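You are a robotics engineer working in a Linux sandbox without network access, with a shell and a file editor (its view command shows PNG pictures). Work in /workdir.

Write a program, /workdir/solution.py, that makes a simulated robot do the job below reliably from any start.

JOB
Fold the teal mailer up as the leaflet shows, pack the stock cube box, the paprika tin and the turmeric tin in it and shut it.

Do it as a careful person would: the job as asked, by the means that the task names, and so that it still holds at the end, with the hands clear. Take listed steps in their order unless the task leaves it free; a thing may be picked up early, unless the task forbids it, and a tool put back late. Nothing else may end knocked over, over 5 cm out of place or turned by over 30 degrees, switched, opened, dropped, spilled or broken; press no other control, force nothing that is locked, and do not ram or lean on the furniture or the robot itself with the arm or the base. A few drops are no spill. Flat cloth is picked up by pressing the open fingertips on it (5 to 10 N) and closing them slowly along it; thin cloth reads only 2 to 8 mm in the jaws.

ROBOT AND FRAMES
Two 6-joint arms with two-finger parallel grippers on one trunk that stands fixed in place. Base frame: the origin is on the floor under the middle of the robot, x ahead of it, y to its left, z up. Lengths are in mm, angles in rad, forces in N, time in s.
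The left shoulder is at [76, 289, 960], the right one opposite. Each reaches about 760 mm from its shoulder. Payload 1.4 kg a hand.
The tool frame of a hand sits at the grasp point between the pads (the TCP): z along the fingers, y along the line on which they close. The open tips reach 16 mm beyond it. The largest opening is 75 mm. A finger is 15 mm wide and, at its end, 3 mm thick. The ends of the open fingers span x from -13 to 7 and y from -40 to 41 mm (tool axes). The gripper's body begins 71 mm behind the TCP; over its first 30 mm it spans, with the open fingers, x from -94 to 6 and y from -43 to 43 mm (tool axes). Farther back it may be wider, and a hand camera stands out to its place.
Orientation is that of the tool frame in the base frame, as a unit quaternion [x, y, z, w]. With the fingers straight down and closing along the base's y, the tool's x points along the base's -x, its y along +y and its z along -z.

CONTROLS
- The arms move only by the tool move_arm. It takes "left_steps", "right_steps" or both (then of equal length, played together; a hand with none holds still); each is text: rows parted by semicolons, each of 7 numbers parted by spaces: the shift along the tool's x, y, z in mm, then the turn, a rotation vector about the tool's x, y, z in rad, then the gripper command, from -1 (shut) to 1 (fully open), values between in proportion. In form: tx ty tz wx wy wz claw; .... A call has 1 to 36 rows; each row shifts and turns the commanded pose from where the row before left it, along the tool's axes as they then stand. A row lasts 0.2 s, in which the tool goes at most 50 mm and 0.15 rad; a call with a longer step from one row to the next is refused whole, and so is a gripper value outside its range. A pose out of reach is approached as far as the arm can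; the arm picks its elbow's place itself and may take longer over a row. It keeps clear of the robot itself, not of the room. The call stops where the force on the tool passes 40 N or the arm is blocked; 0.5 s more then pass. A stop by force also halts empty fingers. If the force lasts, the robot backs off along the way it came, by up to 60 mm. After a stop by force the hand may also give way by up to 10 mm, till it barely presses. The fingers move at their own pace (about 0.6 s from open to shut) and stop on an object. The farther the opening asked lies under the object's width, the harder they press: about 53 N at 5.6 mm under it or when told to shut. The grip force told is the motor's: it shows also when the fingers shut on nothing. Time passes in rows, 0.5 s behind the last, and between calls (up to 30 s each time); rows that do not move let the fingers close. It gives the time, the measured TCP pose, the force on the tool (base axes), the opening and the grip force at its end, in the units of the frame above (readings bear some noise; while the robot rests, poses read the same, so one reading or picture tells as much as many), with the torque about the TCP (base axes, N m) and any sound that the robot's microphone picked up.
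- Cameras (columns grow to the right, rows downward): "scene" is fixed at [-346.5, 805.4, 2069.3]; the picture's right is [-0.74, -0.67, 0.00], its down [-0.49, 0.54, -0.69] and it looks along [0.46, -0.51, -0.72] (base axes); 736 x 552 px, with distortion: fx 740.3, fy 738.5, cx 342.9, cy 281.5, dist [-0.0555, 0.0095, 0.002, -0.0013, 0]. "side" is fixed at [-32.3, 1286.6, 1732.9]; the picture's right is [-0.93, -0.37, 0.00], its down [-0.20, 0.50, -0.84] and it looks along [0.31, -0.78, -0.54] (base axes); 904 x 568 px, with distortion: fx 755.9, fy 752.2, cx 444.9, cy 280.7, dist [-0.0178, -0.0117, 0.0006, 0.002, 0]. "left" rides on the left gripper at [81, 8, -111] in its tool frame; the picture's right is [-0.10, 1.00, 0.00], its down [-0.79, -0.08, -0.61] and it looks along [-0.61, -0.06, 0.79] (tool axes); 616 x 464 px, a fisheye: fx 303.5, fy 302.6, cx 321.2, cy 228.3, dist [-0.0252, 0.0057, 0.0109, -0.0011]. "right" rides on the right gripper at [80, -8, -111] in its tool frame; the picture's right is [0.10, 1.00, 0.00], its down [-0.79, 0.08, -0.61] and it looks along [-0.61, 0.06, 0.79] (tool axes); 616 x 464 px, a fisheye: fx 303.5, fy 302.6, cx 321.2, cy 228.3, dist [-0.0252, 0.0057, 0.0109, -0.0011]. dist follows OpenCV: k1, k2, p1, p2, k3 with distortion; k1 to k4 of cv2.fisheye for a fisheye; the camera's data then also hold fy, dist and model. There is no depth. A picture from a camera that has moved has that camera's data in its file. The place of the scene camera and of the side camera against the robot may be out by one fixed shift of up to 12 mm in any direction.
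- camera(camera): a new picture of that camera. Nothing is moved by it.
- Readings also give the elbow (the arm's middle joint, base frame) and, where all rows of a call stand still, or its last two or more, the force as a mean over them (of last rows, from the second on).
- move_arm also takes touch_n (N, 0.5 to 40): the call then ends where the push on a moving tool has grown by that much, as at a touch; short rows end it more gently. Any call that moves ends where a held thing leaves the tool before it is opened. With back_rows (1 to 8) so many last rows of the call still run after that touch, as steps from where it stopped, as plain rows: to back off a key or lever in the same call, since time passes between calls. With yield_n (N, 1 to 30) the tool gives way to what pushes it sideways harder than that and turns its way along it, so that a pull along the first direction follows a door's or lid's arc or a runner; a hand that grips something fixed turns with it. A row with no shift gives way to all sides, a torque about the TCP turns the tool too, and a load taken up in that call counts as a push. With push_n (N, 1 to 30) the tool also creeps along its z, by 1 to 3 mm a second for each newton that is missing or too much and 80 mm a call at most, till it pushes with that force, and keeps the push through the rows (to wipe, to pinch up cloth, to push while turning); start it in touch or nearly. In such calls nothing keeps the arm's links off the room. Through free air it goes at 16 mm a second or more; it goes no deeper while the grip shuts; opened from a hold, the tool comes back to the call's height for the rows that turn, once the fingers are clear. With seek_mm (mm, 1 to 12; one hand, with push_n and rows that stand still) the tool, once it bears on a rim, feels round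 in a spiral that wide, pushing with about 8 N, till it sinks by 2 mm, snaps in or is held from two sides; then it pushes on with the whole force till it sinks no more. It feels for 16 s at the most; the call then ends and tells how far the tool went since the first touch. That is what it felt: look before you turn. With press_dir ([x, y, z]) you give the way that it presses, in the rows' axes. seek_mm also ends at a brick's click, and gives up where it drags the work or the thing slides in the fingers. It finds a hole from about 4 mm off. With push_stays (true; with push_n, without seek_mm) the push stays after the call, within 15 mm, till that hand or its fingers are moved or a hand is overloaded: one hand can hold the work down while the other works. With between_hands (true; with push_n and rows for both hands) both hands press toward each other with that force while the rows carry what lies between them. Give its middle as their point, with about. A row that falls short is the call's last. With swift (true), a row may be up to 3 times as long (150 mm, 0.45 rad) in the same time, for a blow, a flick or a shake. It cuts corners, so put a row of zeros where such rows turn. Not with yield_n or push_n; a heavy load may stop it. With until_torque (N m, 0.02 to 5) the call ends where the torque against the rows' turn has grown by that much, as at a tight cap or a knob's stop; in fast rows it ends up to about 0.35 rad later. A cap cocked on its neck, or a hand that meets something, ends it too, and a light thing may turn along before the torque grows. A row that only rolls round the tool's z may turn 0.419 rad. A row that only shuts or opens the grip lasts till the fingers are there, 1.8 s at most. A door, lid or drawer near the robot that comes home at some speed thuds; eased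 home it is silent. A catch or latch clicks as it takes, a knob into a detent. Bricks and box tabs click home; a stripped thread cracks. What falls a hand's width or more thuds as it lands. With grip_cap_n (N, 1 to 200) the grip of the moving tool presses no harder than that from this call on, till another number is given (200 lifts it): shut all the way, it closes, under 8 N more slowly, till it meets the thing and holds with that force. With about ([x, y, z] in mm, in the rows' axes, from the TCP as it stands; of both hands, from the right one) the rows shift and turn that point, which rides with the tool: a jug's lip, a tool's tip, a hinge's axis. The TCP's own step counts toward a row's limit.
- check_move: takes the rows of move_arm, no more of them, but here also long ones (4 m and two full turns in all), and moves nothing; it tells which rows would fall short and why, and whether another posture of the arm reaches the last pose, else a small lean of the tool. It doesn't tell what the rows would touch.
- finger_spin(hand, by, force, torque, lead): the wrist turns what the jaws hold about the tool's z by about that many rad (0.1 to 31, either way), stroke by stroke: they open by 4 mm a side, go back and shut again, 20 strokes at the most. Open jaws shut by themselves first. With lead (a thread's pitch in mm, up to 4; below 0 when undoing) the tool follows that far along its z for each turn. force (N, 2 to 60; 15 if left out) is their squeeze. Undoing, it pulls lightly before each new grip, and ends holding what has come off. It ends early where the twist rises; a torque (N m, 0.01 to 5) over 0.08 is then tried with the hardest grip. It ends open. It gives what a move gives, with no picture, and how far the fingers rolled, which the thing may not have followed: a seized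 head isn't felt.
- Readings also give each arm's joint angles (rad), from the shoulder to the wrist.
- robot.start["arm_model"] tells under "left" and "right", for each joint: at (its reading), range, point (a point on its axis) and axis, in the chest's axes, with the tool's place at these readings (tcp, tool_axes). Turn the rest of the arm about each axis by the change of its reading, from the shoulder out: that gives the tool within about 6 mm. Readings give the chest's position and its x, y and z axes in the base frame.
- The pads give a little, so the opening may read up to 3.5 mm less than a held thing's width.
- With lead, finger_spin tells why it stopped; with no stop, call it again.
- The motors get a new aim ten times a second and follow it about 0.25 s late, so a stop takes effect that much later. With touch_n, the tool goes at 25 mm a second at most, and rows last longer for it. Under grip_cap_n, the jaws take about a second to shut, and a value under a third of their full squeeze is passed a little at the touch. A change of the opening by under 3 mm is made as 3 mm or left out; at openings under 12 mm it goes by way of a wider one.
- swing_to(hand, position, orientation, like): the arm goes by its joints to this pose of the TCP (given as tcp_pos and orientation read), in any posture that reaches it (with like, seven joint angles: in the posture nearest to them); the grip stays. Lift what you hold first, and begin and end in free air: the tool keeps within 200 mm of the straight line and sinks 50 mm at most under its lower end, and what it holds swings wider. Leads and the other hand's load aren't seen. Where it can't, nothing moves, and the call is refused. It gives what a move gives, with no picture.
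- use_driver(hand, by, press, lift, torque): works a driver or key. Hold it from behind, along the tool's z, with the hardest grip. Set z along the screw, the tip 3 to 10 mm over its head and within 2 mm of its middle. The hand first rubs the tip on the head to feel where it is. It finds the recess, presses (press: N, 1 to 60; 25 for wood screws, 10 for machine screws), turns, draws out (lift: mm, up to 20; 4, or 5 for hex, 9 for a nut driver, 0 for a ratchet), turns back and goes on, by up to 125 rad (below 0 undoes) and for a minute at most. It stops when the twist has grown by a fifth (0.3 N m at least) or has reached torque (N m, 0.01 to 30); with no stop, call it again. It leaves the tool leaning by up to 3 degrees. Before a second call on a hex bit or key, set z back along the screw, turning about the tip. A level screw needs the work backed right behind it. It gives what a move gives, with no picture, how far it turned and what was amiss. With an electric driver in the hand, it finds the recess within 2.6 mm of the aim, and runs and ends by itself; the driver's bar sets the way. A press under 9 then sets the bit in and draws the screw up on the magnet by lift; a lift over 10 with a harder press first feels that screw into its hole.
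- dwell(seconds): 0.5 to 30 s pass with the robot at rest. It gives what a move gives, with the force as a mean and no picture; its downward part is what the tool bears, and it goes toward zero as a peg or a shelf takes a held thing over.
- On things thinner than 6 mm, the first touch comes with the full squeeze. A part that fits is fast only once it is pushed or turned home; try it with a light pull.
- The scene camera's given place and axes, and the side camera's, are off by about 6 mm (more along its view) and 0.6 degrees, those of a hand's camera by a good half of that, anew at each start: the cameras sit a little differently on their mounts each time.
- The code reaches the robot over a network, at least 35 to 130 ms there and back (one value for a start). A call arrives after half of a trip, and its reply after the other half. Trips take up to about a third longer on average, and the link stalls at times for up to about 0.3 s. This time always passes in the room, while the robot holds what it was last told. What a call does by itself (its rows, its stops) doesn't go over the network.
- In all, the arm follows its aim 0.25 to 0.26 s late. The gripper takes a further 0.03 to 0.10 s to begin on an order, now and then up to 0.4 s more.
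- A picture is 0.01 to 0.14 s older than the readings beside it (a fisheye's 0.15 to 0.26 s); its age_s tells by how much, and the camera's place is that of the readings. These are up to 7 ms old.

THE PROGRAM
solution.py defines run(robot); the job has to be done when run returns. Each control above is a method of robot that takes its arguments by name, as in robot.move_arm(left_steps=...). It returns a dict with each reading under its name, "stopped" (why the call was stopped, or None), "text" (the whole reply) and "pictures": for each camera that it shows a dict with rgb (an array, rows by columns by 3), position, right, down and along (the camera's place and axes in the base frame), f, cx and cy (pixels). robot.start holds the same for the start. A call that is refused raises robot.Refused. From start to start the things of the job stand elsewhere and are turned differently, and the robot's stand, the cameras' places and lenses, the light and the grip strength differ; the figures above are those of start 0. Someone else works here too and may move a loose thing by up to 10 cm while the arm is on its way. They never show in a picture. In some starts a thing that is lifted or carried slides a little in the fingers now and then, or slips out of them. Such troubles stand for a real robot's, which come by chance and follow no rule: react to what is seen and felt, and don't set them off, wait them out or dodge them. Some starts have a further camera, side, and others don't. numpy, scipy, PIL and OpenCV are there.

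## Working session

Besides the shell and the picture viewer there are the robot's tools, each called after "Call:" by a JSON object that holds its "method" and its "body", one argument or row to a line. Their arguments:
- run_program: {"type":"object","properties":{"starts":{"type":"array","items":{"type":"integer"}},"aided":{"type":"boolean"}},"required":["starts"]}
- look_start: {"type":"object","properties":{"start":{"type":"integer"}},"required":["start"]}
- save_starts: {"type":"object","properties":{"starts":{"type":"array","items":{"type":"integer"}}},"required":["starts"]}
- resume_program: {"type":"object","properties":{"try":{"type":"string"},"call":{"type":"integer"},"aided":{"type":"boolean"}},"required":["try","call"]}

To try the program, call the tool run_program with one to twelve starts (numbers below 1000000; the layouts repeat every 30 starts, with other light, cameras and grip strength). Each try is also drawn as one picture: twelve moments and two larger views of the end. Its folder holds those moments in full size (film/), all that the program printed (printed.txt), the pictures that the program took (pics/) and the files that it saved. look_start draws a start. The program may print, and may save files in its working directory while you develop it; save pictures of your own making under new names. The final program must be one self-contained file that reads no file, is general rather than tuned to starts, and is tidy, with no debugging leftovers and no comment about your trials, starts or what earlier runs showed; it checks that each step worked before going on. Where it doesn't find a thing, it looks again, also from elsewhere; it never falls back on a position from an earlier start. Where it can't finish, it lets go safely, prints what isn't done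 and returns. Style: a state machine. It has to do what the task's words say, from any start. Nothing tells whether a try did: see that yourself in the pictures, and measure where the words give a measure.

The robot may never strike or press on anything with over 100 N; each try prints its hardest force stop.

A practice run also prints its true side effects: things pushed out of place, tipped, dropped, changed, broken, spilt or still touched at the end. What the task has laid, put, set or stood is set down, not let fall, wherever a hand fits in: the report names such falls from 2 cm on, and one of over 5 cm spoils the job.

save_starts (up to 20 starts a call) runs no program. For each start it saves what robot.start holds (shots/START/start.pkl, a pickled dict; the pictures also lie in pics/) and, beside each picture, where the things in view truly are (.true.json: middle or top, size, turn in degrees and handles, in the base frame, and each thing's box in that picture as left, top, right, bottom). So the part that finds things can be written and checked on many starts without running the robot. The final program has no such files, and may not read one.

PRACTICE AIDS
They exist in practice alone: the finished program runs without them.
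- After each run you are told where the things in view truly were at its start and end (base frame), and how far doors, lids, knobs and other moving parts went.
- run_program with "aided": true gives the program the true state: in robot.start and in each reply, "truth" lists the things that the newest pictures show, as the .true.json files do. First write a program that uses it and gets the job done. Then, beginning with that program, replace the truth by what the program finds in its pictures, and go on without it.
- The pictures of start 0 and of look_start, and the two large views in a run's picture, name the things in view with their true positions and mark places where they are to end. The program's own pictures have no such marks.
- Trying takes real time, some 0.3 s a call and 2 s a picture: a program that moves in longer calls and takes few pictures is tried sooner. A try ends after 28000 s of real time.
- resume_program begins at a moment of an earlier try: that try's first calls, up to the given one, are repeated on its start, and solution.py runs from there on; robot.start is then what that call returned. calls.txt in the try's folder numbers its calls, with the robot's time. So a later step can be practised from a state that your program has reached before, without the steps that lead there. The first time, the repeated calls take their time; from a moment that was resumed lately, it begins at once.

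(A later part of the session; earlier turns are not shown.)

```bash
cd /workdir && cat src/c_arm.py src/d_flat.py src/e_model.py
```

```text
# ---------------------------------------------------------------- arms

FRICTION = np.radians([0.22, 0.72, 0.42, 0.30, 0.38, 0.32])
STIFFNESS = vec(80, 80, 80, 40, 15, 15)
FLEX = np.radians([0.04, 0.04, 0.04, 0.3, 0.6, 0.6])
ERROR_SIZE = np.r_[np.radians([1.0, 1.5, 1.5, 3, 3, 5]), [4, 4, 4], np.radians([0.5, 0.5, 0.5]),
                   np.radians([0.01, 0.1, 0.2, 0.4, 0.4, 0.1]), np.radians([0.08] * 6)]


class Trouble(Exception):
    """A step did not work out."""


class Arm:
    """One arm with its calibration. Poses are true poses; joint angles are the motors' readings."""

    def __init__(self, hand, reading):
        self.hand = hand
        self.chain = Chain(SIDE[hand])
        self.errors = np.zeros(len(ERROR_SIZE))
        self.mount = MOUNTS[hand]
        self.note(reading)
        self.rebase()
        self.claw = float(np.clip(self.width / 37.5 - 1, -1, 1))

    def note(self, reading):
        self.read = pose(Rotation.from_quat(reading[self.hand + '_orientation']).as_matrix(),
                         reading[self.hand + '_tcp_pos'])
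        self.q = np.delete(reading[self.hand + '_joint angles'], 2)
        self.width = reading[self.hand + '_gripper_width']
        self.force = vec(*reading[self.hand + '_ft_force'])

    def rebase(self):
        """Take the place where the arm stands for its command."""
        self.sent, self.aim = self.read, self.q.copy()
        self.lead, self.push, self.torque = np.zeros(6), np.zeros(4), np.zeros(6)

    def strain(self):
        """On which side of its play each joint lies, from -1 to 1."""
        return np.clip((self.chain.solve(self.sent) - self.q - self.torque / STIFFNESS) / (0.5 * FRICTION), -1, 1)

    def stand(self, errors):
        return pose(p=self.chain.shoulder) @ nudge(errors[6:12]) @ pose(p=-self.chain.shoulder)

    def true_pose(self, q, strain, errors=None, load=None):
        e = self.errors if errors is None else errors
        load = self.chain.load(q) if load is None else load
        return self.stand(e) @ self.chain.forward(q + e[:6] + e[12:18] * load + e[18:] * strain)[0]

    def joints_for(self, T, sag=True):
        e = self.errors
        q = self.chain.solve(inverse(self.stand(e)) @ T) - e[:6]
        return q - e[12:18] * self.chain.load(q) if sag else q

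    def torques(self, q, push):
        T, points, axes = self.chain.forward(q)
        return np.cross(axes, carry(T, TIP + (0, push[3], 0)) - points) @ push[:3] / 1000

    @property
    def now(self):
        return self.true_pose(self.q - FLEX * self.torque, self.strain())

    @property
    def meant(self):
        return self.true_pose(self.aim, np.zeros(6))

    def order(self, q, push):
        """The pose to command so that the joints come to q while the fingertips push with a force."""
        self.lead = np.clip(self.lead + (q - self.aim) / np.radians(0.12), -1, 1)
        self.aim, self.push = q, push
        self.torque = self.torques(q, push)
        return self.chain.forward(q + (FRICTION - self.errors[18:]) * self.lead + self.torque * (1 / STIFFNESS + FLEX))[0]


class Step:
    """A waypoint: a tool pose, the force that the fingertips exert there, and the opening in mm."""

    def __init__(self, T, push=(0, 0, 0), width=None, offset=0.0, speed=None):
        self.T, self.push, self.width, self.speed = T, vec(*push, offset), width, speed

    def changed(self, shift=0.0, force=0.0):
        return Step(pose(self.T[:3, :3], self.T[:3, 3] + shift), self.push[:3] + force, self.width, self.push[3], self.speed)

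    def towards(self, other, t):
        push = self.push + t * (other.push - self.push)
        return Step(blend(self.T, other.T, t), push[:3], self.width + t * (other.width - self.width), push[3], other.speed)

    def tip(self, T=None):
        return carry(self.T if T is None else T, TIP + (0, self.push[3], 0))


class Body:
    """Both arms, moved along paths of true poses."""

    def __init__(self, robot):
        self.robot = robot
        self.reading = robot.start
        self.arms = {hand: Arm(hand, robot.start) for hand in SIDE}
        self.sounds, self.clicks = [], 0

    def __getitem__(self, hand):
        return self.arms[hand]

    def hear(self, reading):
        self.reading = reading
        for arm in self.arms.values():
            arm.note(reading)
        heard = [line for line in reading['text'].split('\n') if 'heard' in line]
        self.sounds += heard
        self.clicks += ' '.join(heard).count('click')

    def play(self, rows, **options):
        """Play rows of (joints, push, claw) for each hand; False if the robot stopped the move."""
        orders = {}
        for hand, path in rows.items():
            orders[hand] = [(self[hand].order(q, push), claw) for q, push, claw in path]
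        fine = {hand: [] for hand in rows}
        last = {hand: self[hand].sent for hand in rows}
        for i in range(len(next(iter(orders.values())))):
            gaps = [apart(last[hand], orders[hand][i][0]) for hand in rows]
            parts = int(max(max(mm / 48, rad / 0.145) for mm, rad in gaps)) + 1
            for hand in rows:
                T, claw = orders[hand][i]
                fine[hand] += [(blend(last[hand], T, (k + 1) / parts), claw) for k in range(parts)]
                last[hand] = T
        for first in range(0, len(next(iter(fine.values()))), 36):
            steps = {}
            for hand, path in fine.items():
                arm, text = self[hand], []
                for T, claw in path[first:first + 36]:
                    D = inverse(arm.sent) @ T
                    text.append(' '.join(f'{v:.5f}' for v in (*D[:3, 3], *rotvec(D[:3, :3]), claw)))
                    arm.sent, arm.claw = T, claw
                steps[hand + '_steps'] = ';'.join(text)
            self.hear(self.robot.move_arm(**steps, **options))
            short = [line for line in self.reading['text'].split('\n') if 'out of reach' in line]
            if self.reading['stopped'] or short:
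                for hand in rows:
                    self[hand].rebase()
                if short:
                    raise Trouble(short[0])
                return False
        return True

    def move(self, paths, speed=90, spin=0.6, by_joints=False, **options):
        """Take hands through lists of waypoints, in step with each other."""
        paths = {hand: [s if isinstance(s, Step) else Step(s) for s in (p if isinstance(p, list) else [p])]
                 for hand, p in paths.items()}
        rows = {hand: [] for hand in paths}
        last = {hand: (self[hand].meant, self[hand].aim, self[hand].push, self[hand].claw) for hand in paths}
        for i in range(max(map(len, paths.values()))):
            goals = {hand: path[min(i, len(path) - 1)] for hand, path in paths.items()}
            count = 1
            for hand, goal in goals.items():
                mm, rad = apart(last[hand][0], goal.T)
                newton = np.linalg.norm((goal.push - last[hand][2])[:3])
                pace = goal.speed or speed
                count = max(count, int(np.ceil(max((mm + newton) / pace, rad / spin, newton / 15) / 0.2)) + 3 * by_joints)
            for hand, goal in goals.items():
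                T, q, push, claw = last[hand]
                end = self[hand].joints_for(goal.T)
                shut = claw if goal.width is None else float(np.clip(goal.width / 37.5 - 1, -1, 1))
                for t in np.arange(1, count + 1) / count:
                    joints = q + (end - q) * t * t * (3 - 2 * t) if by_joints else self[hand].joints_for(blend(T, goal.T, t))
                    if leeway(joints) < min(0.0, leeway(q)):
                        raise Trouble(f'the {hand} hand cannot reach {np.round(goal.T[:3, 3])}')
                    rows[hand].append((joints, push + (goal.push - push) * t, claw + (shut - claw) * t))
                last[hand] = (goal.T, end, goal.push, shut)
        return self.play(rows, **options)

    def look(self, camera):
        view = View(self.robot.camera(camera=camera)['pictures'][camera])
        view.name = camera
        if camera in SIDE:
            arm = self[camera]
            view.q, view.strain, view.width = arm.q.copy(), arm.strain(), arm.width
            view.pose = arm.now @ arm.mount
        return view


HALF_OUTLINE = [(-117, 10), (-117, 95), (-114.5, 95), (-112, 127), (-99, 150), (-66, 150), (-64, 148), (-64, 97),
                (-60, 97), (-60, 157), (-56, 157), (-53, 219), (53, 219), (56, 157), (60, 157), (60, 97), (64, 97),
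                (64, 148), (66, 150), (99, 150), (112, 127), (114.5, 95), (117, 95), (117, 88), (121, 88),
                (125, 101), (135, 114), (150, 126), (167, 136), (207, 136), (224, 88), (232, 88), (232, 83), (265, 83), (277, 77), (283, 63)]
OUTLINE = np.array(HALF_OUTLINE + [(u, -v) for u, v in HALF_OUTLINE[::-1]], float)
CARD = 2.5
TABLE = 740.0


def outline_points():
    points, along = [], []
    for a, b in zip(OUTLINE[:-1], OUTLINE[1:]):
        length = np.linalg.norm(b - a)
        slit = max(abs(abs(a[0]) - 62), abs(abs(b[0]) - 62)) < 3
        if length > 22 and not slit:
            t = np.arange(3, length - 2, 4)[:, None] / length
            points += list(a + t * (b - a))
            along += [(b - a) / length] * len(t)
    count = len(points)
    return np.c_[points, np.full(count, CARD)], np.c_[along, np.zeros(count)]


def camera_over_blank(view, camera, reaches=(30, 18, 9, 4, 2, 2)):
    """Refine a camera's pose in the flat blank's frame. Gives the pose, its weight and the count of edge points."""
    points, along = outline_points()
    x = np.zeros(6)
    for reach in reaches:
        guess = camera @ nudge(x)
        pixels, normals = across(view, points, along, guess)
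        inward = view.project(points - np.cross((0, 0, 1), along), guess) - pixels
        normals *= np.sign((inward * normals).sum(1))[:, None]
        where, height, _, _ = find_steps(view.teal, pixels, normals, reach)
        seen = pixels + where[:, None] * normals
        good = (height > 0.12) & (sample(view.light, seen - 3 * normals) > 0.9 * sample(view.light, seen + 3 * normals))
        if good.sum() < 30:
            return camera, None, 0

        def misfit(x):
            off = ((view.project(points[good], camera @ nudge(x)) - seen[good]) * normals[good]).sum(1)
            return np.r_[off, x[:3] / 30, x[3:] / 0.2]
        fit = least_squares(misfit, x, loss='cauchy', f_scale=max(0.6, reach / 5))
        x = fit.x
    spread = np.linalg.inv(fit.jac.T @ fit.jac) * 0.5 ** 2 + np.diag([0.3 ** 2] * 3 + [0.002 ** 2] * 3)
    return camera @ nudge(x), np.linalg.cholesky(np.linalg.inv(spread)).T, int((abs(fit.fun[:-6]) < 0.8).sum())


def frame_of(place):
    return pose(rz(place[2]), (place[0], place[1], TABLE))


def calibrate(body, shots, place):
    """Fit both arms' errors and the blank's place to pictures of the flat blank."""
    size = len(ERROR_SIZE)
    loads = [body[view.name].chain.load(view.q) for view, _, _ in shots]

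    def misfit(x):
        blank, out = frame_of(place + x[:3]), [x[3:], x[:3] / 100]
        for (view, camera, weight), load in zip(shots, loads):
            arm = body[view.name]
            errors = (x[3:3 + size] if view.name == 'left' else x[3 + size:]) * ERROR_SIZE
            D = inverse(blank @ camera) @ arm.true_pose(view.q, view.strain, errors, load) @ arm.mount
            out.append(weight @ np.r_[D[:3, 3], cv2.Rodrigues(D[:3, :3])[0].ravel()])
        return np.concatenate(out)
    fit = least_squares(misfit, np.zeros(3 + 2 * size), loss='soft_l1', f_scale=2.0, max_nfev=25)
    body['left'].errors = fit.x[3:3 + size] * ERROR_SIZE
    body['right'].errors = fit.x[3 + size:] * ERROR_SIZE
    return place + fit.x[:3], np.sqrt(np.mean(fit.fun[3 + 2 * size:] ** 2))


# ---------------------------------------------------------------- the mailer

def mirror(points):
    return [(u, -v) for u, v in points[::-1]]


def cut_panels():
    """Name: parent, hinge and outline of each panel in the flat blank (u to the lid, v to the left)."""
    panels = {}

    def add(name, parent, origin, heading, outline):
        panels[name] = (parent, pose(rz(heading), (*origin, 1.5)), np.array(outline, float))

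    for name, parent, u, half in (
            ('floor', None, 0, [(-59, 98.2), (59, 98.2)]),
            ('front', 'floor', -59, [(-107, 3), (-110, 7), (-117, 10), (-117, 95), (-59, 95)]),
            ('back', 'floor', 59, [(59, 95), (117, 95)]),
            ('lid', 'back', 117, [(117, 88), (231.5, 88)]),
            ('flap', 'lid', 231.5, [(231.5, 83), (265, 83), (277, 77), (283, 63)])):
        add(name, parent, (u, 0), 180 * (u < 0), half + mirror(half))
    ear = [(64, 95), (64, 148), (66, 150), (99, 150), (112, 127), (114.5, 95)]
    for name, parent, v, outline in (
            ('front ear', 'front', 95, [(-u, v) for u, v in ear[::-1]]),
            ('back ear', 'back', 95, ear),
            ('outer', 'floor', 98.2, [(-60, 98.2), (-60, 156.3), (60, 156.3), (60, 98.2)]),
            ('top', 'outer', 156.3, [(-57, 156.3), (-56, 163.2), (56, 163.2), (57, 156.3)]),
            ('inner', 'top', 163.2, [(-56, 163.2), (-53, 219), (53, 219), (56, 163.2)]),
            ('wing', 'lid', 87, [(121, 87), (125, 101), (135, 114), (150, 126), (167, 136), (207, 136), (224, 87)])):
        for hand, s in SIDE.items():
            add(f'{hand} {name}', parent if parent in panels else f'{hand} {parent}', (0, s * v), 90 * s,
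                outline if s > 0 else mirror(outline))
    return panels


PANELS = cut_panels()


def rim(outline, spacing):
    """Points round an outline, with the direction of the edge at each."""
    points, along = [], []
    for a, b in zip(outline, np.roll(outline, -1, 0)):
        count = int(np.ceil(np.linalg.norm(b - a) / spacing))
        points += list(a + np.arange(count)[:, None] / count * (b - a))
        along += [unit(b - a)] * count
    return np.array(points), np.array(along)


def cover(outline, height):
    """Points on an outline and spread over its inside."""
    low, high = outline.min(0), outline.max(0)
    grid = [(u, v) for u in np.arange(low[0] + 9, high[0], 13) for v in np.arange(low[1] + 9, high[1], 13)
            if cv2.pointPolygonTest(outline.astype(np.float32), (float(u), float(v)), True) > 4]
    points = np.vstack([rim(outline, 6)[0], np.reshape(grid, (-1, 2))])
    return np.c_[points, np.full(len(points), height)]


COVERS = {name: cover(panel[2], 1.5) for name, panel in PANELS.items()}


class Mailer:
    """Where the mailer is (x, y, yaw in degrees) and how far each panel is folded."""

    def __init__(self, place, angles=None, yielding=(), raised=np.eye(4)):
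        self.place, self.yielding, self.raised = vec(*place), yielding, raised
        self.angles = dict(angles or dict.fromkeys(PANELS, 0.0))
        self.frame = frame_of(self.place) @ raised
        self.folds, self.points = {None: self.frame}, None

    def bent(self, changes, yielding=()):
        """The same mailer with other angles; yielding panels are ones that a finger may push aside."""
        return Mailer(self.place, {**self.angles, **changes}, yielding, self.raised)

    def hoisted(self, lift, place):
        return Mailer(place, self.angles, self.yielding, pose(p=(0, 0, lift)))

    def tipped(self, name, angle, bend):
        """The same mailer tipped up about a crease of its floor, which is bent by some angle."""
        hinge = PANELS[name][1]
        return Mailer(self.place, {**self.angles, name: bend}, (), hinge @ pose(ry(angle)) @ inverse(hinge))

    def fold(self, name):
        """The pose that takes a panel from the flat blank to where it is in the room."""
        if name not in self.folds:
            parent, hinge, _ = PANELS[name]
            self.folds[name] = self.fold(parent) @ hinge @ pose(ry(-self.angles[name])) @ inverse(hinge)
        return self.folds[name]

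    def spot(self, name, u, v, w=0.0):
        """A point of a panel: w is 0 on its outer face and 3 on its inner face."""
        return carry(self.fold(name), (u, v, w))

    def inward(self, name):
        return self.fold(name)[:3, 2]

    def way(self, u, v, w):
        return self.frame[:3, :3] @ vec(u, v, w)

    def cloud(self):
        if self.points is None:
            self.points = np.vstack([carry(self.fold(name), COVERS[name]) for name in PANELS
                                     if name not in self.yielding])
        return self.points
```

```bash
cd /workdir && cat src/f_room.py src/g_hands.py
```

```text
# ---------------------------------------------------------------- keeping clear

def block(xs, ys, zs):
    return [(x, y, z) for x in xs for y in ys for z in zs]


def faces(corners):
    return np.unique(ConvexHull(corners).equations.round(4), axis=0)


FINGERTIP = np.array(block((-5, 6), (0, 3), (16,)), float)
FINGER = np.vstack([FINGERTIP, block((-33, 6), (0, 10), (-21,)), block((-75, 6), (0, 26), (-62, -71))])
PALM = np.array(block((-94, 6), (0, 43), (-56, -101)), float)
CAMERA = np.array(block((74, 102), (0, 20), (-95, -138)) + block((0,), (0, 8), (-117, -130)), float)
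SOLIDS = [faces(FINGER), faces(PALM * (1, 2, 1) - (0, 43, 0)), faces(np.vstack([CAMERA, CAMERA * (1, -1, 1)]))]
FINGER_BALLS = np.array([(4, 1, 18, 5), (5, 10, -21, 5), (-33, 10, -17, 5), (-4, 27, -62, 5),
                         (-62, 17, -47, 6), (-93, 18, -58, 5)], float)
HAND_BALLS = np.array([(x, s * y, z, r) for s in (-1, 1) for x, y, z, r in
                       ((1, 38, -80, 4), (-93, 32, -79, 7), (-40, 42, -89, 6), (-22, 12, -86, 26), (-66, 12, -86, 26))]
                      + [(90, 0, -126, 18), (86, 0, -102, 9), (48, 0, -123, 9), (17, 0, -124, 8),
                         (-45, 0, -122, 32), (-45, 0, -157, 32)], float)
WRIST_BALLS = np.array([(17, 7, 1538, 41), (-46, 1, 1541, 36), (13, 0, 1482, 47)], float)
FOREARM_BALLS = np.array([(15, -6, 1467, 44), (31, -3, 1422, 28), (28, 0, 1390, 30), (28, 0, 1360, 31),
                          (33, -10, 1310, 34), (38, -30, 1266, 40)], float)
UPPER_BALLS = np.array([(80, 0, 960, 48), (78, 0, 1011, 48), (80, 4, 1075, 48), (86, 4, 1132, 47), (75, 28, 1237, 88)], float)
RADII = np.concatenate([b[:, 3] for b in (UPPER_BALLS, FINGER_BALLS, FINGER_BALLS, HAND_BALLS, WRIST_BALLS, FOREARM_BALLS)])
TRUNK_FRONT, TRUNK_HIGH = 161.0, 867.0
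CLEARANCE = vec(2, 8, 14, 16, 18, 18, 14, 8)
EXCUSED, REGAINED = vec(0.5, 0.5, 0.5, 0.1, 0.05, 0.05, 0.5, 0.5), vec(30, 30, 30, 40, 50, 50, 30, 30)


def balls(chain, q, width):
    """Centres of the balls that stand for an arm and its hand."""
    moved, s = chain.links(q), chain.side
    finger = FINGER_BALLS[:, :3] + (0, width / 2, 0)
    return np.vstack([carry(moved[1], (UPPER_BALLS[:, :3] + (0, 300, 0)) * (1, s, 1)),
                      carry(moved[5] @ chain.tool, np.vstack([finger, finger * (1, -1, 1), HAND_BALLS[:, :3]])),
                      carry(moved[3], (WRIST_BALLS[:, :3] + (0, 300, 0)) * (1, s, 1)),
                      carry(moved[2], (FOREARM_BALLS[:, :3] + (0, 300, 0)) * (1, s, 1))])


def gap_between(a, b):
    return (np.sqrt(((a[:, None] - b[None]) ** 2).sum(2)) - RADII[:, None] - RADII[None]).min()


def gap_to_points(T, width, points, ease):
    """The hand's distance from points; near the fingertips, which are meant to touch, it counts as more."""
    P = (points - T[:3, 3]) @ T[:3, :3]
    P = P[(np.abs(P[:, 1]) < 85) & (np.abs(P[:, 0]) < 125) & (P[:, 2] < 40) & (P[:, 2] > -165)]
    if not len(P):
        return 25.0
    Q = np.c_[P[:, 0], np.abs(P[:, 1]) - width / 2, P[:, 2]]
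    gaps = [(X @ F[:, :3].T + F[:, 3]).max(1) for X, F in zip((Q, P, P), SOLIDS)]
    gaps[0] += np.maximum(0, ease * (1 - np.linalg.norm(Q - TIP, axis=1) / 32))
    return min(g.min() for g in gaps)


def gap_to_trunk(centres):
    x, z = centres[:, 0] - TRUNK_FRONT, centres[:, 2] - TRUNK_HIGH
    return (np.hypot(np.maximum(x, 0), np.maximum(z, 0)) + np.minimum(np.maximum(x, z), 0) - RADII).min() - 4


def gap_to_table(T, width):
    corners = np.vstack([FINGER[4:] + (0, width / 2, 0), PALM, CAMERA])
    return (corners[:, [0, 2]] @ T[2, [0, 2]] - np.abs(corners[:, 1] * T[2, 1])).min() + T[2, 3] - TABLE


class Room:
    """What the arms have to keep clear of."""

    def __init__(self, body):
        self.body = body
        self.far = 900.0
        self.things = np.zeros((0, 3))

    def gaps(self, hand, T, width, mailer, ease=20.0, q=None):
        """Margins in mm (joint limits, trunk, leaflet, table, mailer, goods), and the arm's balls."""
        arm = self.body[hand]
        q = arm.chain.solve(T) - arm.errors[:6] if q is None else q
        centres = balls(arm.chain, q, width)
        x, z = centres[:, 0], centres[:, 2]
        cloud = mailer.cloud()
        tall = cloud[::3][cloud[::3, 2] > TABLE + 45]
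        card = gap_to_points(T, width, cloud, ease) - 1.5
        if len(tall):
            card = min(card, (np.sqrt(((centres[-11:, None] - tall) ** 2).sum(2)).min(1) - RADII[-11:]).min())
        return vec(120 * leeway(q), gap_to_trunk(centres), (self.far + 0.4 * (z - TABLE) - x - RADII).min() + 5,
                   gap_to_table(T, width), card, gap_to_points(T, width, self.things, 4.0)), centres

    def ordered(self, hand, step):
        """The arm's balls at the pose that is commanded for a step, which is what the robot's own guard goes by."""
        arm = self.body[hand]
        q = arm.joints_for(step.T, False)
        return balls(arm.chain, q + arm.torques(q, step.push) * (1 / STIFFNESS + FLEX), step.width)

    def standing(self, hand):
        """The balls of an arm at rest: where it is, and where it is commanded to be."""
        arm = self.body[hand]
        return balls(arm.chain, arm.aim, arm.width), balls(arm.chain, arm.chain.solve(arm.sent), arm.width)

    def margins(self, moments):
        """Margins of moments, each a mailer and the steps that one hand or both are at."""
        out, known = [], {}
        for mailer, steps in moments:
            centres, orders = {}, {}
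            for hand in SIDE:
                if hand in steps:
                    step = steps[hand]
                    gaps, centres[hand] = self.gaps(hand, step.T, step.width, mailer)
                    if id(step) not in known:
                        known[id(step)] = self.ordered(hand, step)
                    orders[hand] = known[id(step)]
                    gaps[1] = min(gaps[1], gap_to_trunk(orders[hand]))
                    out += list(gaps)
                else:
                    if hand not in known:
                        known[hand] = self.standing(hand)
                    centres[hand], orders[hand] = known[hand]
            out.append(min(gap_between(*centres.values()), gap_between(*orders.values())) - 8)
        return np.array(out)

    def best(self, build, free, tries=350):
        """Choose free values, given as (usual, spread), so that the moments built from them keep clear."""
        usual, spread = np.array(list(free.values()), float).T
        rng = np.random.default_rng(0)

        def cost(x):
            margins = self.margins(build(dict(zip(free, usual + spread * x))))
            tight = np.maximum(0, 14 - margins) / 7
            return (tight ** 2).sum() / 4 + tight.max() ** 3 + 0.25 * (x ** 2).sum() + (x ** 4).sum() / 4, margins.min()
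        x, size = np.zeros(len(free)), 0.4
        least, margin = cost(x)
        for done in range(tries):
            if margin > 10 - 8 * done / tries and done > tries / 10:
                break
            trial = x + size * rng.normal(size=len(x)) * (rng.random(len(x)) < 0.5)
            value, gap = cost(trial)
            if value < least:
                x, least, margin, size = trial, value, gap, min(0.7, size * 1.4)
            else:
                size = max(0.06, size * 0.96)
        return dict(zip(free, usual + spread * x)), margin

    def route(self, hand, goal, width, mailer):
        """Poses by which a hand gets to a goal, moving by its joints: trees grow from both ends till they meet."""
        arm, other, rng = self.body[hand], self.standing(OTHER[hand]), np.random.default_rng(0)
        widths, ends = {round(width), round(arm.width)}, (arm.aim, arm.joints_for(goal))

        def placed(q):
            return arm.true_pose(q, np.zeros(6))

        def margin(q):
            found = [self.gaps(hand, placed(q), w, mailer, 0.0, q) for w in widths]
            return np.min([np.r_[gaps, [gap_between(centres, them) - 6 for them in other]] for gaps, centres in found], 0)
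        at_ends = [margin(q) - 2 for q in ends]

        def reach(a, b):
            count = 1 + int(np.abs(b - a).max() / 0.05)
            for k in range(count):
                q = a + (b - a) * (k + 1) / count
                eased = [least + REGAINED * np.maximum(0, np.abs(q - end).max() - EXCUSED) for end, least in zip(ends, at_ends)]
                if any(margin(q) < np.min([CLEARANCE, *eased], 0)):
                    return k / count
            return 1.0
        trees, path = ([[ends[0]]], [[ends[1]]]), list(ends) if reach(*ends) == 1 else None
        for attempt in range(0 if path else 900):
            k = attempt % 2
            branch = trees[k][int(len(trees[k]) * rng.random() ** 0.6)]
            T = placed(branch[-1])
            R = between(T[:3, :3], placed(ends[1 - k])[:3, :3], rng.uniform(-0.5, 0.6))
            q = arm.joints_for(pose(R, T[:3, 3] + rng.normal(size=3) * 70 + (0, 40 * SIDE[hand], 40)))
            if len(branch) == 1 and attempt % 6 < 4:
                q = arm.joints_for(pose(T[:3, :3], T[:3, 3] + rng.normal(size=3) * 15 + rng.random(2) @ [-90 * T[:3, 2], (0, 0, 90)]))
            q = branch[-1] + reach(branch[-1], q) * (q - branch[-1])
            if np.abs(q - branch[-1]).max() > 0.08:
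                trees[k].append(branch + [q])
                near = min(trees[1 - k], key=lambda way: np.linalg.norm(way[-1] - q))
                if reach(q, near[-1]) == 1:
                    path = (branch + [q] + near[::-1])[::1 - 2 * k]
                    break
        if path is None:
            raise Trouble(f'no clear way for the {hand} hand')
        vias, i = [], 0
        while i < len(path) - 1:
            i = next(n for n in range(len(path) - 1, i, -1) if n == i + 1 or reach(path[i], path[n]) == 1)
            vias.append(placed(path[i]))
        return vias[:-1] + [goal]


# ---------------------------------------------------------------- working with the hands

UP = vec(0, 0, 1)
LEVEL = vec(1, 1, 0)
HOLDING = 14.0
GRIP = 25.0


def attitude(mailer, heading, back, left):
    """A hand that points down, is turned by a heading and then leans to the mailer's back and left."""
    return mailer.frame[:3, :3] @ turn(np.radians([-left, back, 0])) @ rz(heading) @ DOWN


def between(A, B, t):
    return blend(pose(A), pose(B), float(np.clip(t, 0, 1)))[:3, :3]


def touching(R, point, towards, width=0.0, finger=0):
    """The pose in which the shut tips, or the tip of one finger (+1 or -1), bear on a point from a direction."""
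    corners = FINGERTIP + (0, width / 2, 0)
    corners = (corners * (1, finger, 1) if finger else np.vstack([corners, corners * (1, -1, 1)])) @ R.T
    middle = corners.mean(0)
    return pose(R, point - middle - towards * ((corners - middle) @ towards).max())


def beneath(T, mailer, name):
    """The pose of a shut hand, lowered away from a panel till the panel's edge just lies on the fingers."""
    points = carry(mailer.fold(name), COVERS[name] - (0, 0, 1.5))
    for _ in range(12):
        gap = gap_to_points(T, 0.0, points, 0.0)
        if gap > -0.3:
            break
        T = shifted(T, 1.1 * gap * mailer.inward(name))
    return T


def astride(mailer, name, r, along, lean, tilt, facing, gap, push=(0, 0, 0), over=0.0):
    """The step that has one fingertip on a folding panel, r from its crease, and the other a gap behind its parent.
    The first finger may reach some way over the panel's edge, which then lies on its pad."""
    parent, hinge, _ = PANELS[name]
    F, point = mailer.fold(parent) @ hinge, carry(mailer.fold(name) @ hinge, (r, along, -1.5))
    R = F[:3, :3] @ ry(lean) @ np.array([[0, 0, -1], [-facing, 0, 0], [0, facing, 0]])
    point, towards = point + over * R[:, 2], -facing * R[:, 1] if over else mailer.inward(name)
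    width = np.clip(((point - F[:3, 3]) @ F[:3, 2] + 1.5 + gap) / cosd(lean), 0, 75)
    return Step(touching(R @ ry(-tilt), point, towards, width, facing), push, width, facing * width / 2)


def lowest(T, width):
    """The height of the lowest corner of the fingertips."""
    corners = FINGERTIP + (0, width / 2, 0)
    return carry(T, np.vstack([corners, corners * (1, -1, 1)]))[:, 2].min()


def capped(v, size):
    return v * min(1.0, size / (np.linalg.norm(v) + 1e-9))


def shifted(T, by):
    return pose(p=by) @ T


def about(T, axis, degrees):
    """The turn about an axis through the origin of a pose."""
    return pose(turn(np.radians(degrees) * axis), T[:3, 3]) @ pose(p=-T[:3, 3])


def drawn_back(T, mm):
    return T @ pose(p=(0, 0, -mm))


class Hands:
    """Planned moves of the two hands round the mailer."""

    def __init__(self, body):
        self.body, self.room, self.mailer = body, Room(body), None

    def go(self, paths, **options):
        if not self.body.move(paths, **options) and 'left the tool' not in self.body.reading['stopped']:
            raise Trouble('a hand met something: ' + self.body.reading['stopped'])

    def follow(self, hand, vias, width):
        self.go({hand: [Step(T, width=width) for T in vias]}, speed=170, spin=0.6, by_joints=True, grip_cap_n=GRIP)

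    def travel(self, hand, goal, width):
        vias = self.room.route(hand, goal, width, self.mailer)
        self.follow(hand, vias, width)
        return vias

    def arrive(self, goals):
        """Take both hands to their steps, first the one whose place is free."""
        def free(hand):
            return gap_between(self.room.ordered(hand, goals[hand]), self.room.standing(OTHER[hand])[1])
        first = max(goals, key=lambda hand: min(free(hand), 40))
        if free(first) < 14:
            self.rest(OTHER[first])
        for hand in (first, OTHER[first]):
            self.travel(hand, goals[hand].T, goals[hand].width)

    def rest(self, hand):
        s, (x, y, _) = SIDE[hand], self.mailer.place
        place = vec(290, s * max(s * y + 250, 200), 930)
        return self.travel(hand, pose(rz(-45 * s) @ ry(-5) @ DOWN, place), 0.0)

    def holding(self, p, u, v):
        """Steps that bring the shut tips down on the floor: above it, just over it, and pressing."""
        m = self.mailer
        R = attitude(m, p['hold heading'], p['hold back'], p['hold left'])
        T = touching(R, m.spot('floor', u, v, 3.0), -UP)
        return [Step(shifted(drawn_back(T, 50), 8 * UP), width=0.0), Step(shifted(T, 4 * UP), width=0.0, speed=70),
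                Step(T, -HOLDING * UP, width=0.0, speed=25)]

    def plan(self, options):
        """Of several ways to fold, each a hand, a builder of paths and its free values, the one that keeps clearest."""
        found = []
        for hand, build, free in options:
            def moments(p):
                down, inward, bearing, alone, outward, *more = build(p)
                path, other = sum(more, inward + bearing) + outward, OTHER[hand]
                if not down:
                    return [(m, {hand: step}) for m, step in path]
                return ([(m, {hand: step, other: down[2 * (0 < k < len(path) - 1)]}) for k, (m, step) in enumerate(path)]
                        + [(m, {hand: step}) for m, step in alone])
            p, margin = self.room.best(moments, free)
            found.append((margin, hand, build(p), p, moments(p)))
            if margin > 6:
                break
        margin, hand, paths, p, self.moments = max(found, key=lambda way: way[0])
        self.note(f'plan {hand} {margin:.1f} ' + ' '.join(f'{k}={v:.0f}' for k, v in p.items()))
        return hand, paths

    def grips(self, hands, mailers, beside=None):
        """The hand that best takes the upright lid by its flap or a wing, and its poses:
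        clear of the card, then holding it in each pose of the mailer, then clear again."""
        found = []
        for by_wing, hand, way in product((False, True), hands, (1, -1)):
            s = SIDE[hand]
            name, u, free = (f'{hand} wing', 190, {'lean': (65, 20), 'v': (116, 1)}) if by_wing else ('flap', 261, {'lean': (25, 25), 'v': (15, 22)})

            def build(p):
                grip = pose(rz(s * p['lean']) @ np.array([[0, 0, -1], [-way, 0, 0], [0, way, 0]]), (u, s * p['v'], 1.5))
                poses = [m.fold(name) @ grip for m in mailers]
                return [(m, {hand: Step(T, width=60.0), **(beside or {})}) for m, T in
                        zip(mailers[:1] + mailers + mailers[-1:], [drawn_back(poses[0], 55), *poses, drawn_back(poses[-1], 55)])]
            p, margin = self.room.best(build, free, 100)
            found.append((min(margin, 8) - p['v'] / 40 - len(found) / 100, hand, build(p), p))
            if margin > 8:
                break
        margin, hand, self.moments, p = max(found)
        self.note(f'plan grip {hand} {margin:.1f} {np.round(list(p.values()))}')
        return hand, [steps[hand].T for _, steps in self.moments]

    def take(self, hand, above, at):
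        self.travel(hand, above, 60.0)
        self.go({hand: [Step(at), *[Step(at, width=w) for w in (40, 25, 12, 0, 0, 0)]]}, speed=70)
        self.note(f'took w{self.body[hand].width:.1f}')
        if self.body[hand].width > 6:
            raise Trouble('the fingers did not shut on the card')

    def release(self, hand, at, above):
        self.go({hand: [Step(at), Step(at), *[Step(at, width=w) for w in (15, 40, 60, 60)], Step(above, speed=90)]}, speed=30, spin=0.2)

    def carry_to(self, place):
        """Take the mailer by its flap to another place."""
        m = self.mailer
        way = [m.hoisted(8, m.place + t * (place - m.place)) for t in (0, 0.5, 1)]
        hand, poses = self.grips(SIDE, [m, *way, m.hoisted(0, place)])
        if self.body.robot is not None:
            self.take(hand, *poses[:2])
            self.go({hand: poses[2:-2]}, speed=60, spin=0.25)
            self.note('carried')
            self.release(hand, *poses[-2:])
        self.mailer = Mailer(place, m.angles)

    def fold(self, options, finish):
        """One hand holds the floor down; the other goes in, bears on the card, dwells and comes out.
        For a last stretch that the bearing hand does alone, the holding hand steps out of the card's way."""
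        hand, (down, inward, bearing, alone, outward, *_) = self.plan(options)
        if self.body.robot is None:
            return
        other = OTHER[hand]
        self.arrive({other: down[0], hand: inward[0][1]})
        self.go({other: down[1:]})
        table = self.enter(hand, [step for _, step in inward[1:]])
        slid, reached = self.bear(hand, [step.changed(table) for _, step in inward[-1:] + bearing], down[2])
        down, alone = [step.changed(slid) for step in down], [step.changed(slid) for _, step in alone]
        if reached < len(bearing) - 1.5:
            way_in = (inward[:1] + bearing)[int(reached)::-1]
            alone, outward = [], [(m, Step(step.T, width=step.width)) for m, step in way_in]
        if alone:
            self.mailer = Mailer(self.mailer.place + slid, bearing[-1][0].angles)
            self.go({hand: alone[0]})
            self.go({other: down[1::-1]})
            self.note('let go')
            vias = self.rest(other)
            self.bear(hand, alone)
        if callable(finish):
            slid = finish(hand, down[2]) - bearing[-1][1].tip()
        else:
            self.body.hear(self.body.robot.dwell(seconds=finish))
        self.note('held')
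        if alone:
            self.bear(hand, [step.changed(force=-0.7 * step.push[:3]) for step in alone[::-1]])
            self.follow(other, vias[-2::-1] + [down[0].T], 0.0)
            self.go({other: down[1:]})
            self.note('back')
        self.go({hand: [step.changed(slid) for _, step in outward], other: down[2]}, speed=70)
        self.go({other: down[1::-1]})
        self.mailer = Mailer(outward[-1][0].place + slid * LEVEL, outward[-1][0].angles)

    def fold_alone(self, options, seconds):
        """One hand goes in, bears on the card, dwells and comes out; the mailer's own footing takes the load."""
        if self.body.robot is not None:
            self.rest(OTHER[options[0][0]])
        hand, (_, inward, bearing, _, outward) = self.plan(options)
        if self.body.robot is None:
            return
        self.travel(hand, inward[0][1].T, inward[0][1].width)
        self.go({hand: [step for _, step in inward[1:]]}, speed=60)
        self.bear(hand, [step for _, step in inward[-1:] + bearing])
        self.body.hear(self.body.robot.dwell(seconds=seconds))
        self.note('held')
        self.go({hand: [step for _, step in outward]}, speed=60)
        self.mailer = outward[-1][0].bent({})

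    def bear(self, hand, steps, hold=None):
        """Follow steps against the card's spring, pushing harder where the hand lags. Gives how far the mailer slid and the hand got."""
        arm, holder, last = self.body[hand], self.body[OTHER[hand]], len(steps) - 1
        pin, slid, extra, done, way, weight = hold and hold.tip(holder.now), np.zeros(3), np.zeros(3), 0.0, np.zeros(3), 0.0
        for _ in range(last + 6):
            aim = min(done + 1, last)
            k = min(int(aim - 1e-6), last - 1)
            stride = steps[k + 1].tip() - steps[k].tip()
            length = max(np.linalg.norm(stride), 1.0)
            extra, way = turn(np.cross(way, stride / length)) @ extra, stride / length
            step = steps[k].towards(steps[k + 1], aim - k).changed(slid, extra)
            weight = np.clip(weight + 0.6 * (holder.force[2] - HOLDING - 1), -5, 8)
            counter = capped(-0.4 * step.push[:3] * LEVEL - 0.15 * slid, 0.25 * HOLDING) + weight * UP
            self.go({hand: step, OTHER[hand]: hold.changed(force=counter)} if hold else {hand: step}, speed=60)
            moved = (hold.tip(holder.now) - pin) * LEVEL if hold else slid
            lag, slid = step.tip() - step.tip(arm.now) + moved - slid, moved
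            self.note(f'{aim:.1f} lag{np.round(self.mailer.frame[:3, :3].T @ lag)} P{np.round(self.mailer.frame[:3, :3].T @ step.push[:3])} H{holder.force[2]:.0f} s{np.linalg.norm(slid):.0f}' + (f' w{arm.width:.0f}/{step.width:.0f}' if 0 < step.width < 75 else ''))
            done = aim - np.clip((lag @ way - 4) / length, 0, 0.8)
            extra = capped(0.85 * extra + 0.13 * lag, 7.0)
            if aim == last and lag @ way < 3:
                break
        return slid, done

    def enter(self, hand, steps):
        """Go in. A step that dips under the table's top feels its height; the steps after it skim over that."""
        arm, table, trim = self.body[hand], None, 0.0
        for step in steps:
            depth = TABLE - lowest(step.T, step.width)
            self.go({hand: step.changed(((table or 0.0) + trim) * UP)}, speed=50)
            height = lowest(arm.now, step.width) - TABLE
            if table is not None:
                self.note(f'enter h{height - table:.1f} table {table:.1f} off{np.round(self.mailer.frame[:3, :3].T @ (step.tip(arm.now) - step.tip()))} F{arm.force[2]:.0f}')
            if depth > 1:
                table = height
            elif table is not None:
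                trim = np.clip(trim - 0.7 * (height - table + depth), -2, 2)
        return (table or 0.0) * UP

    def note(self, tag):
        pass
```

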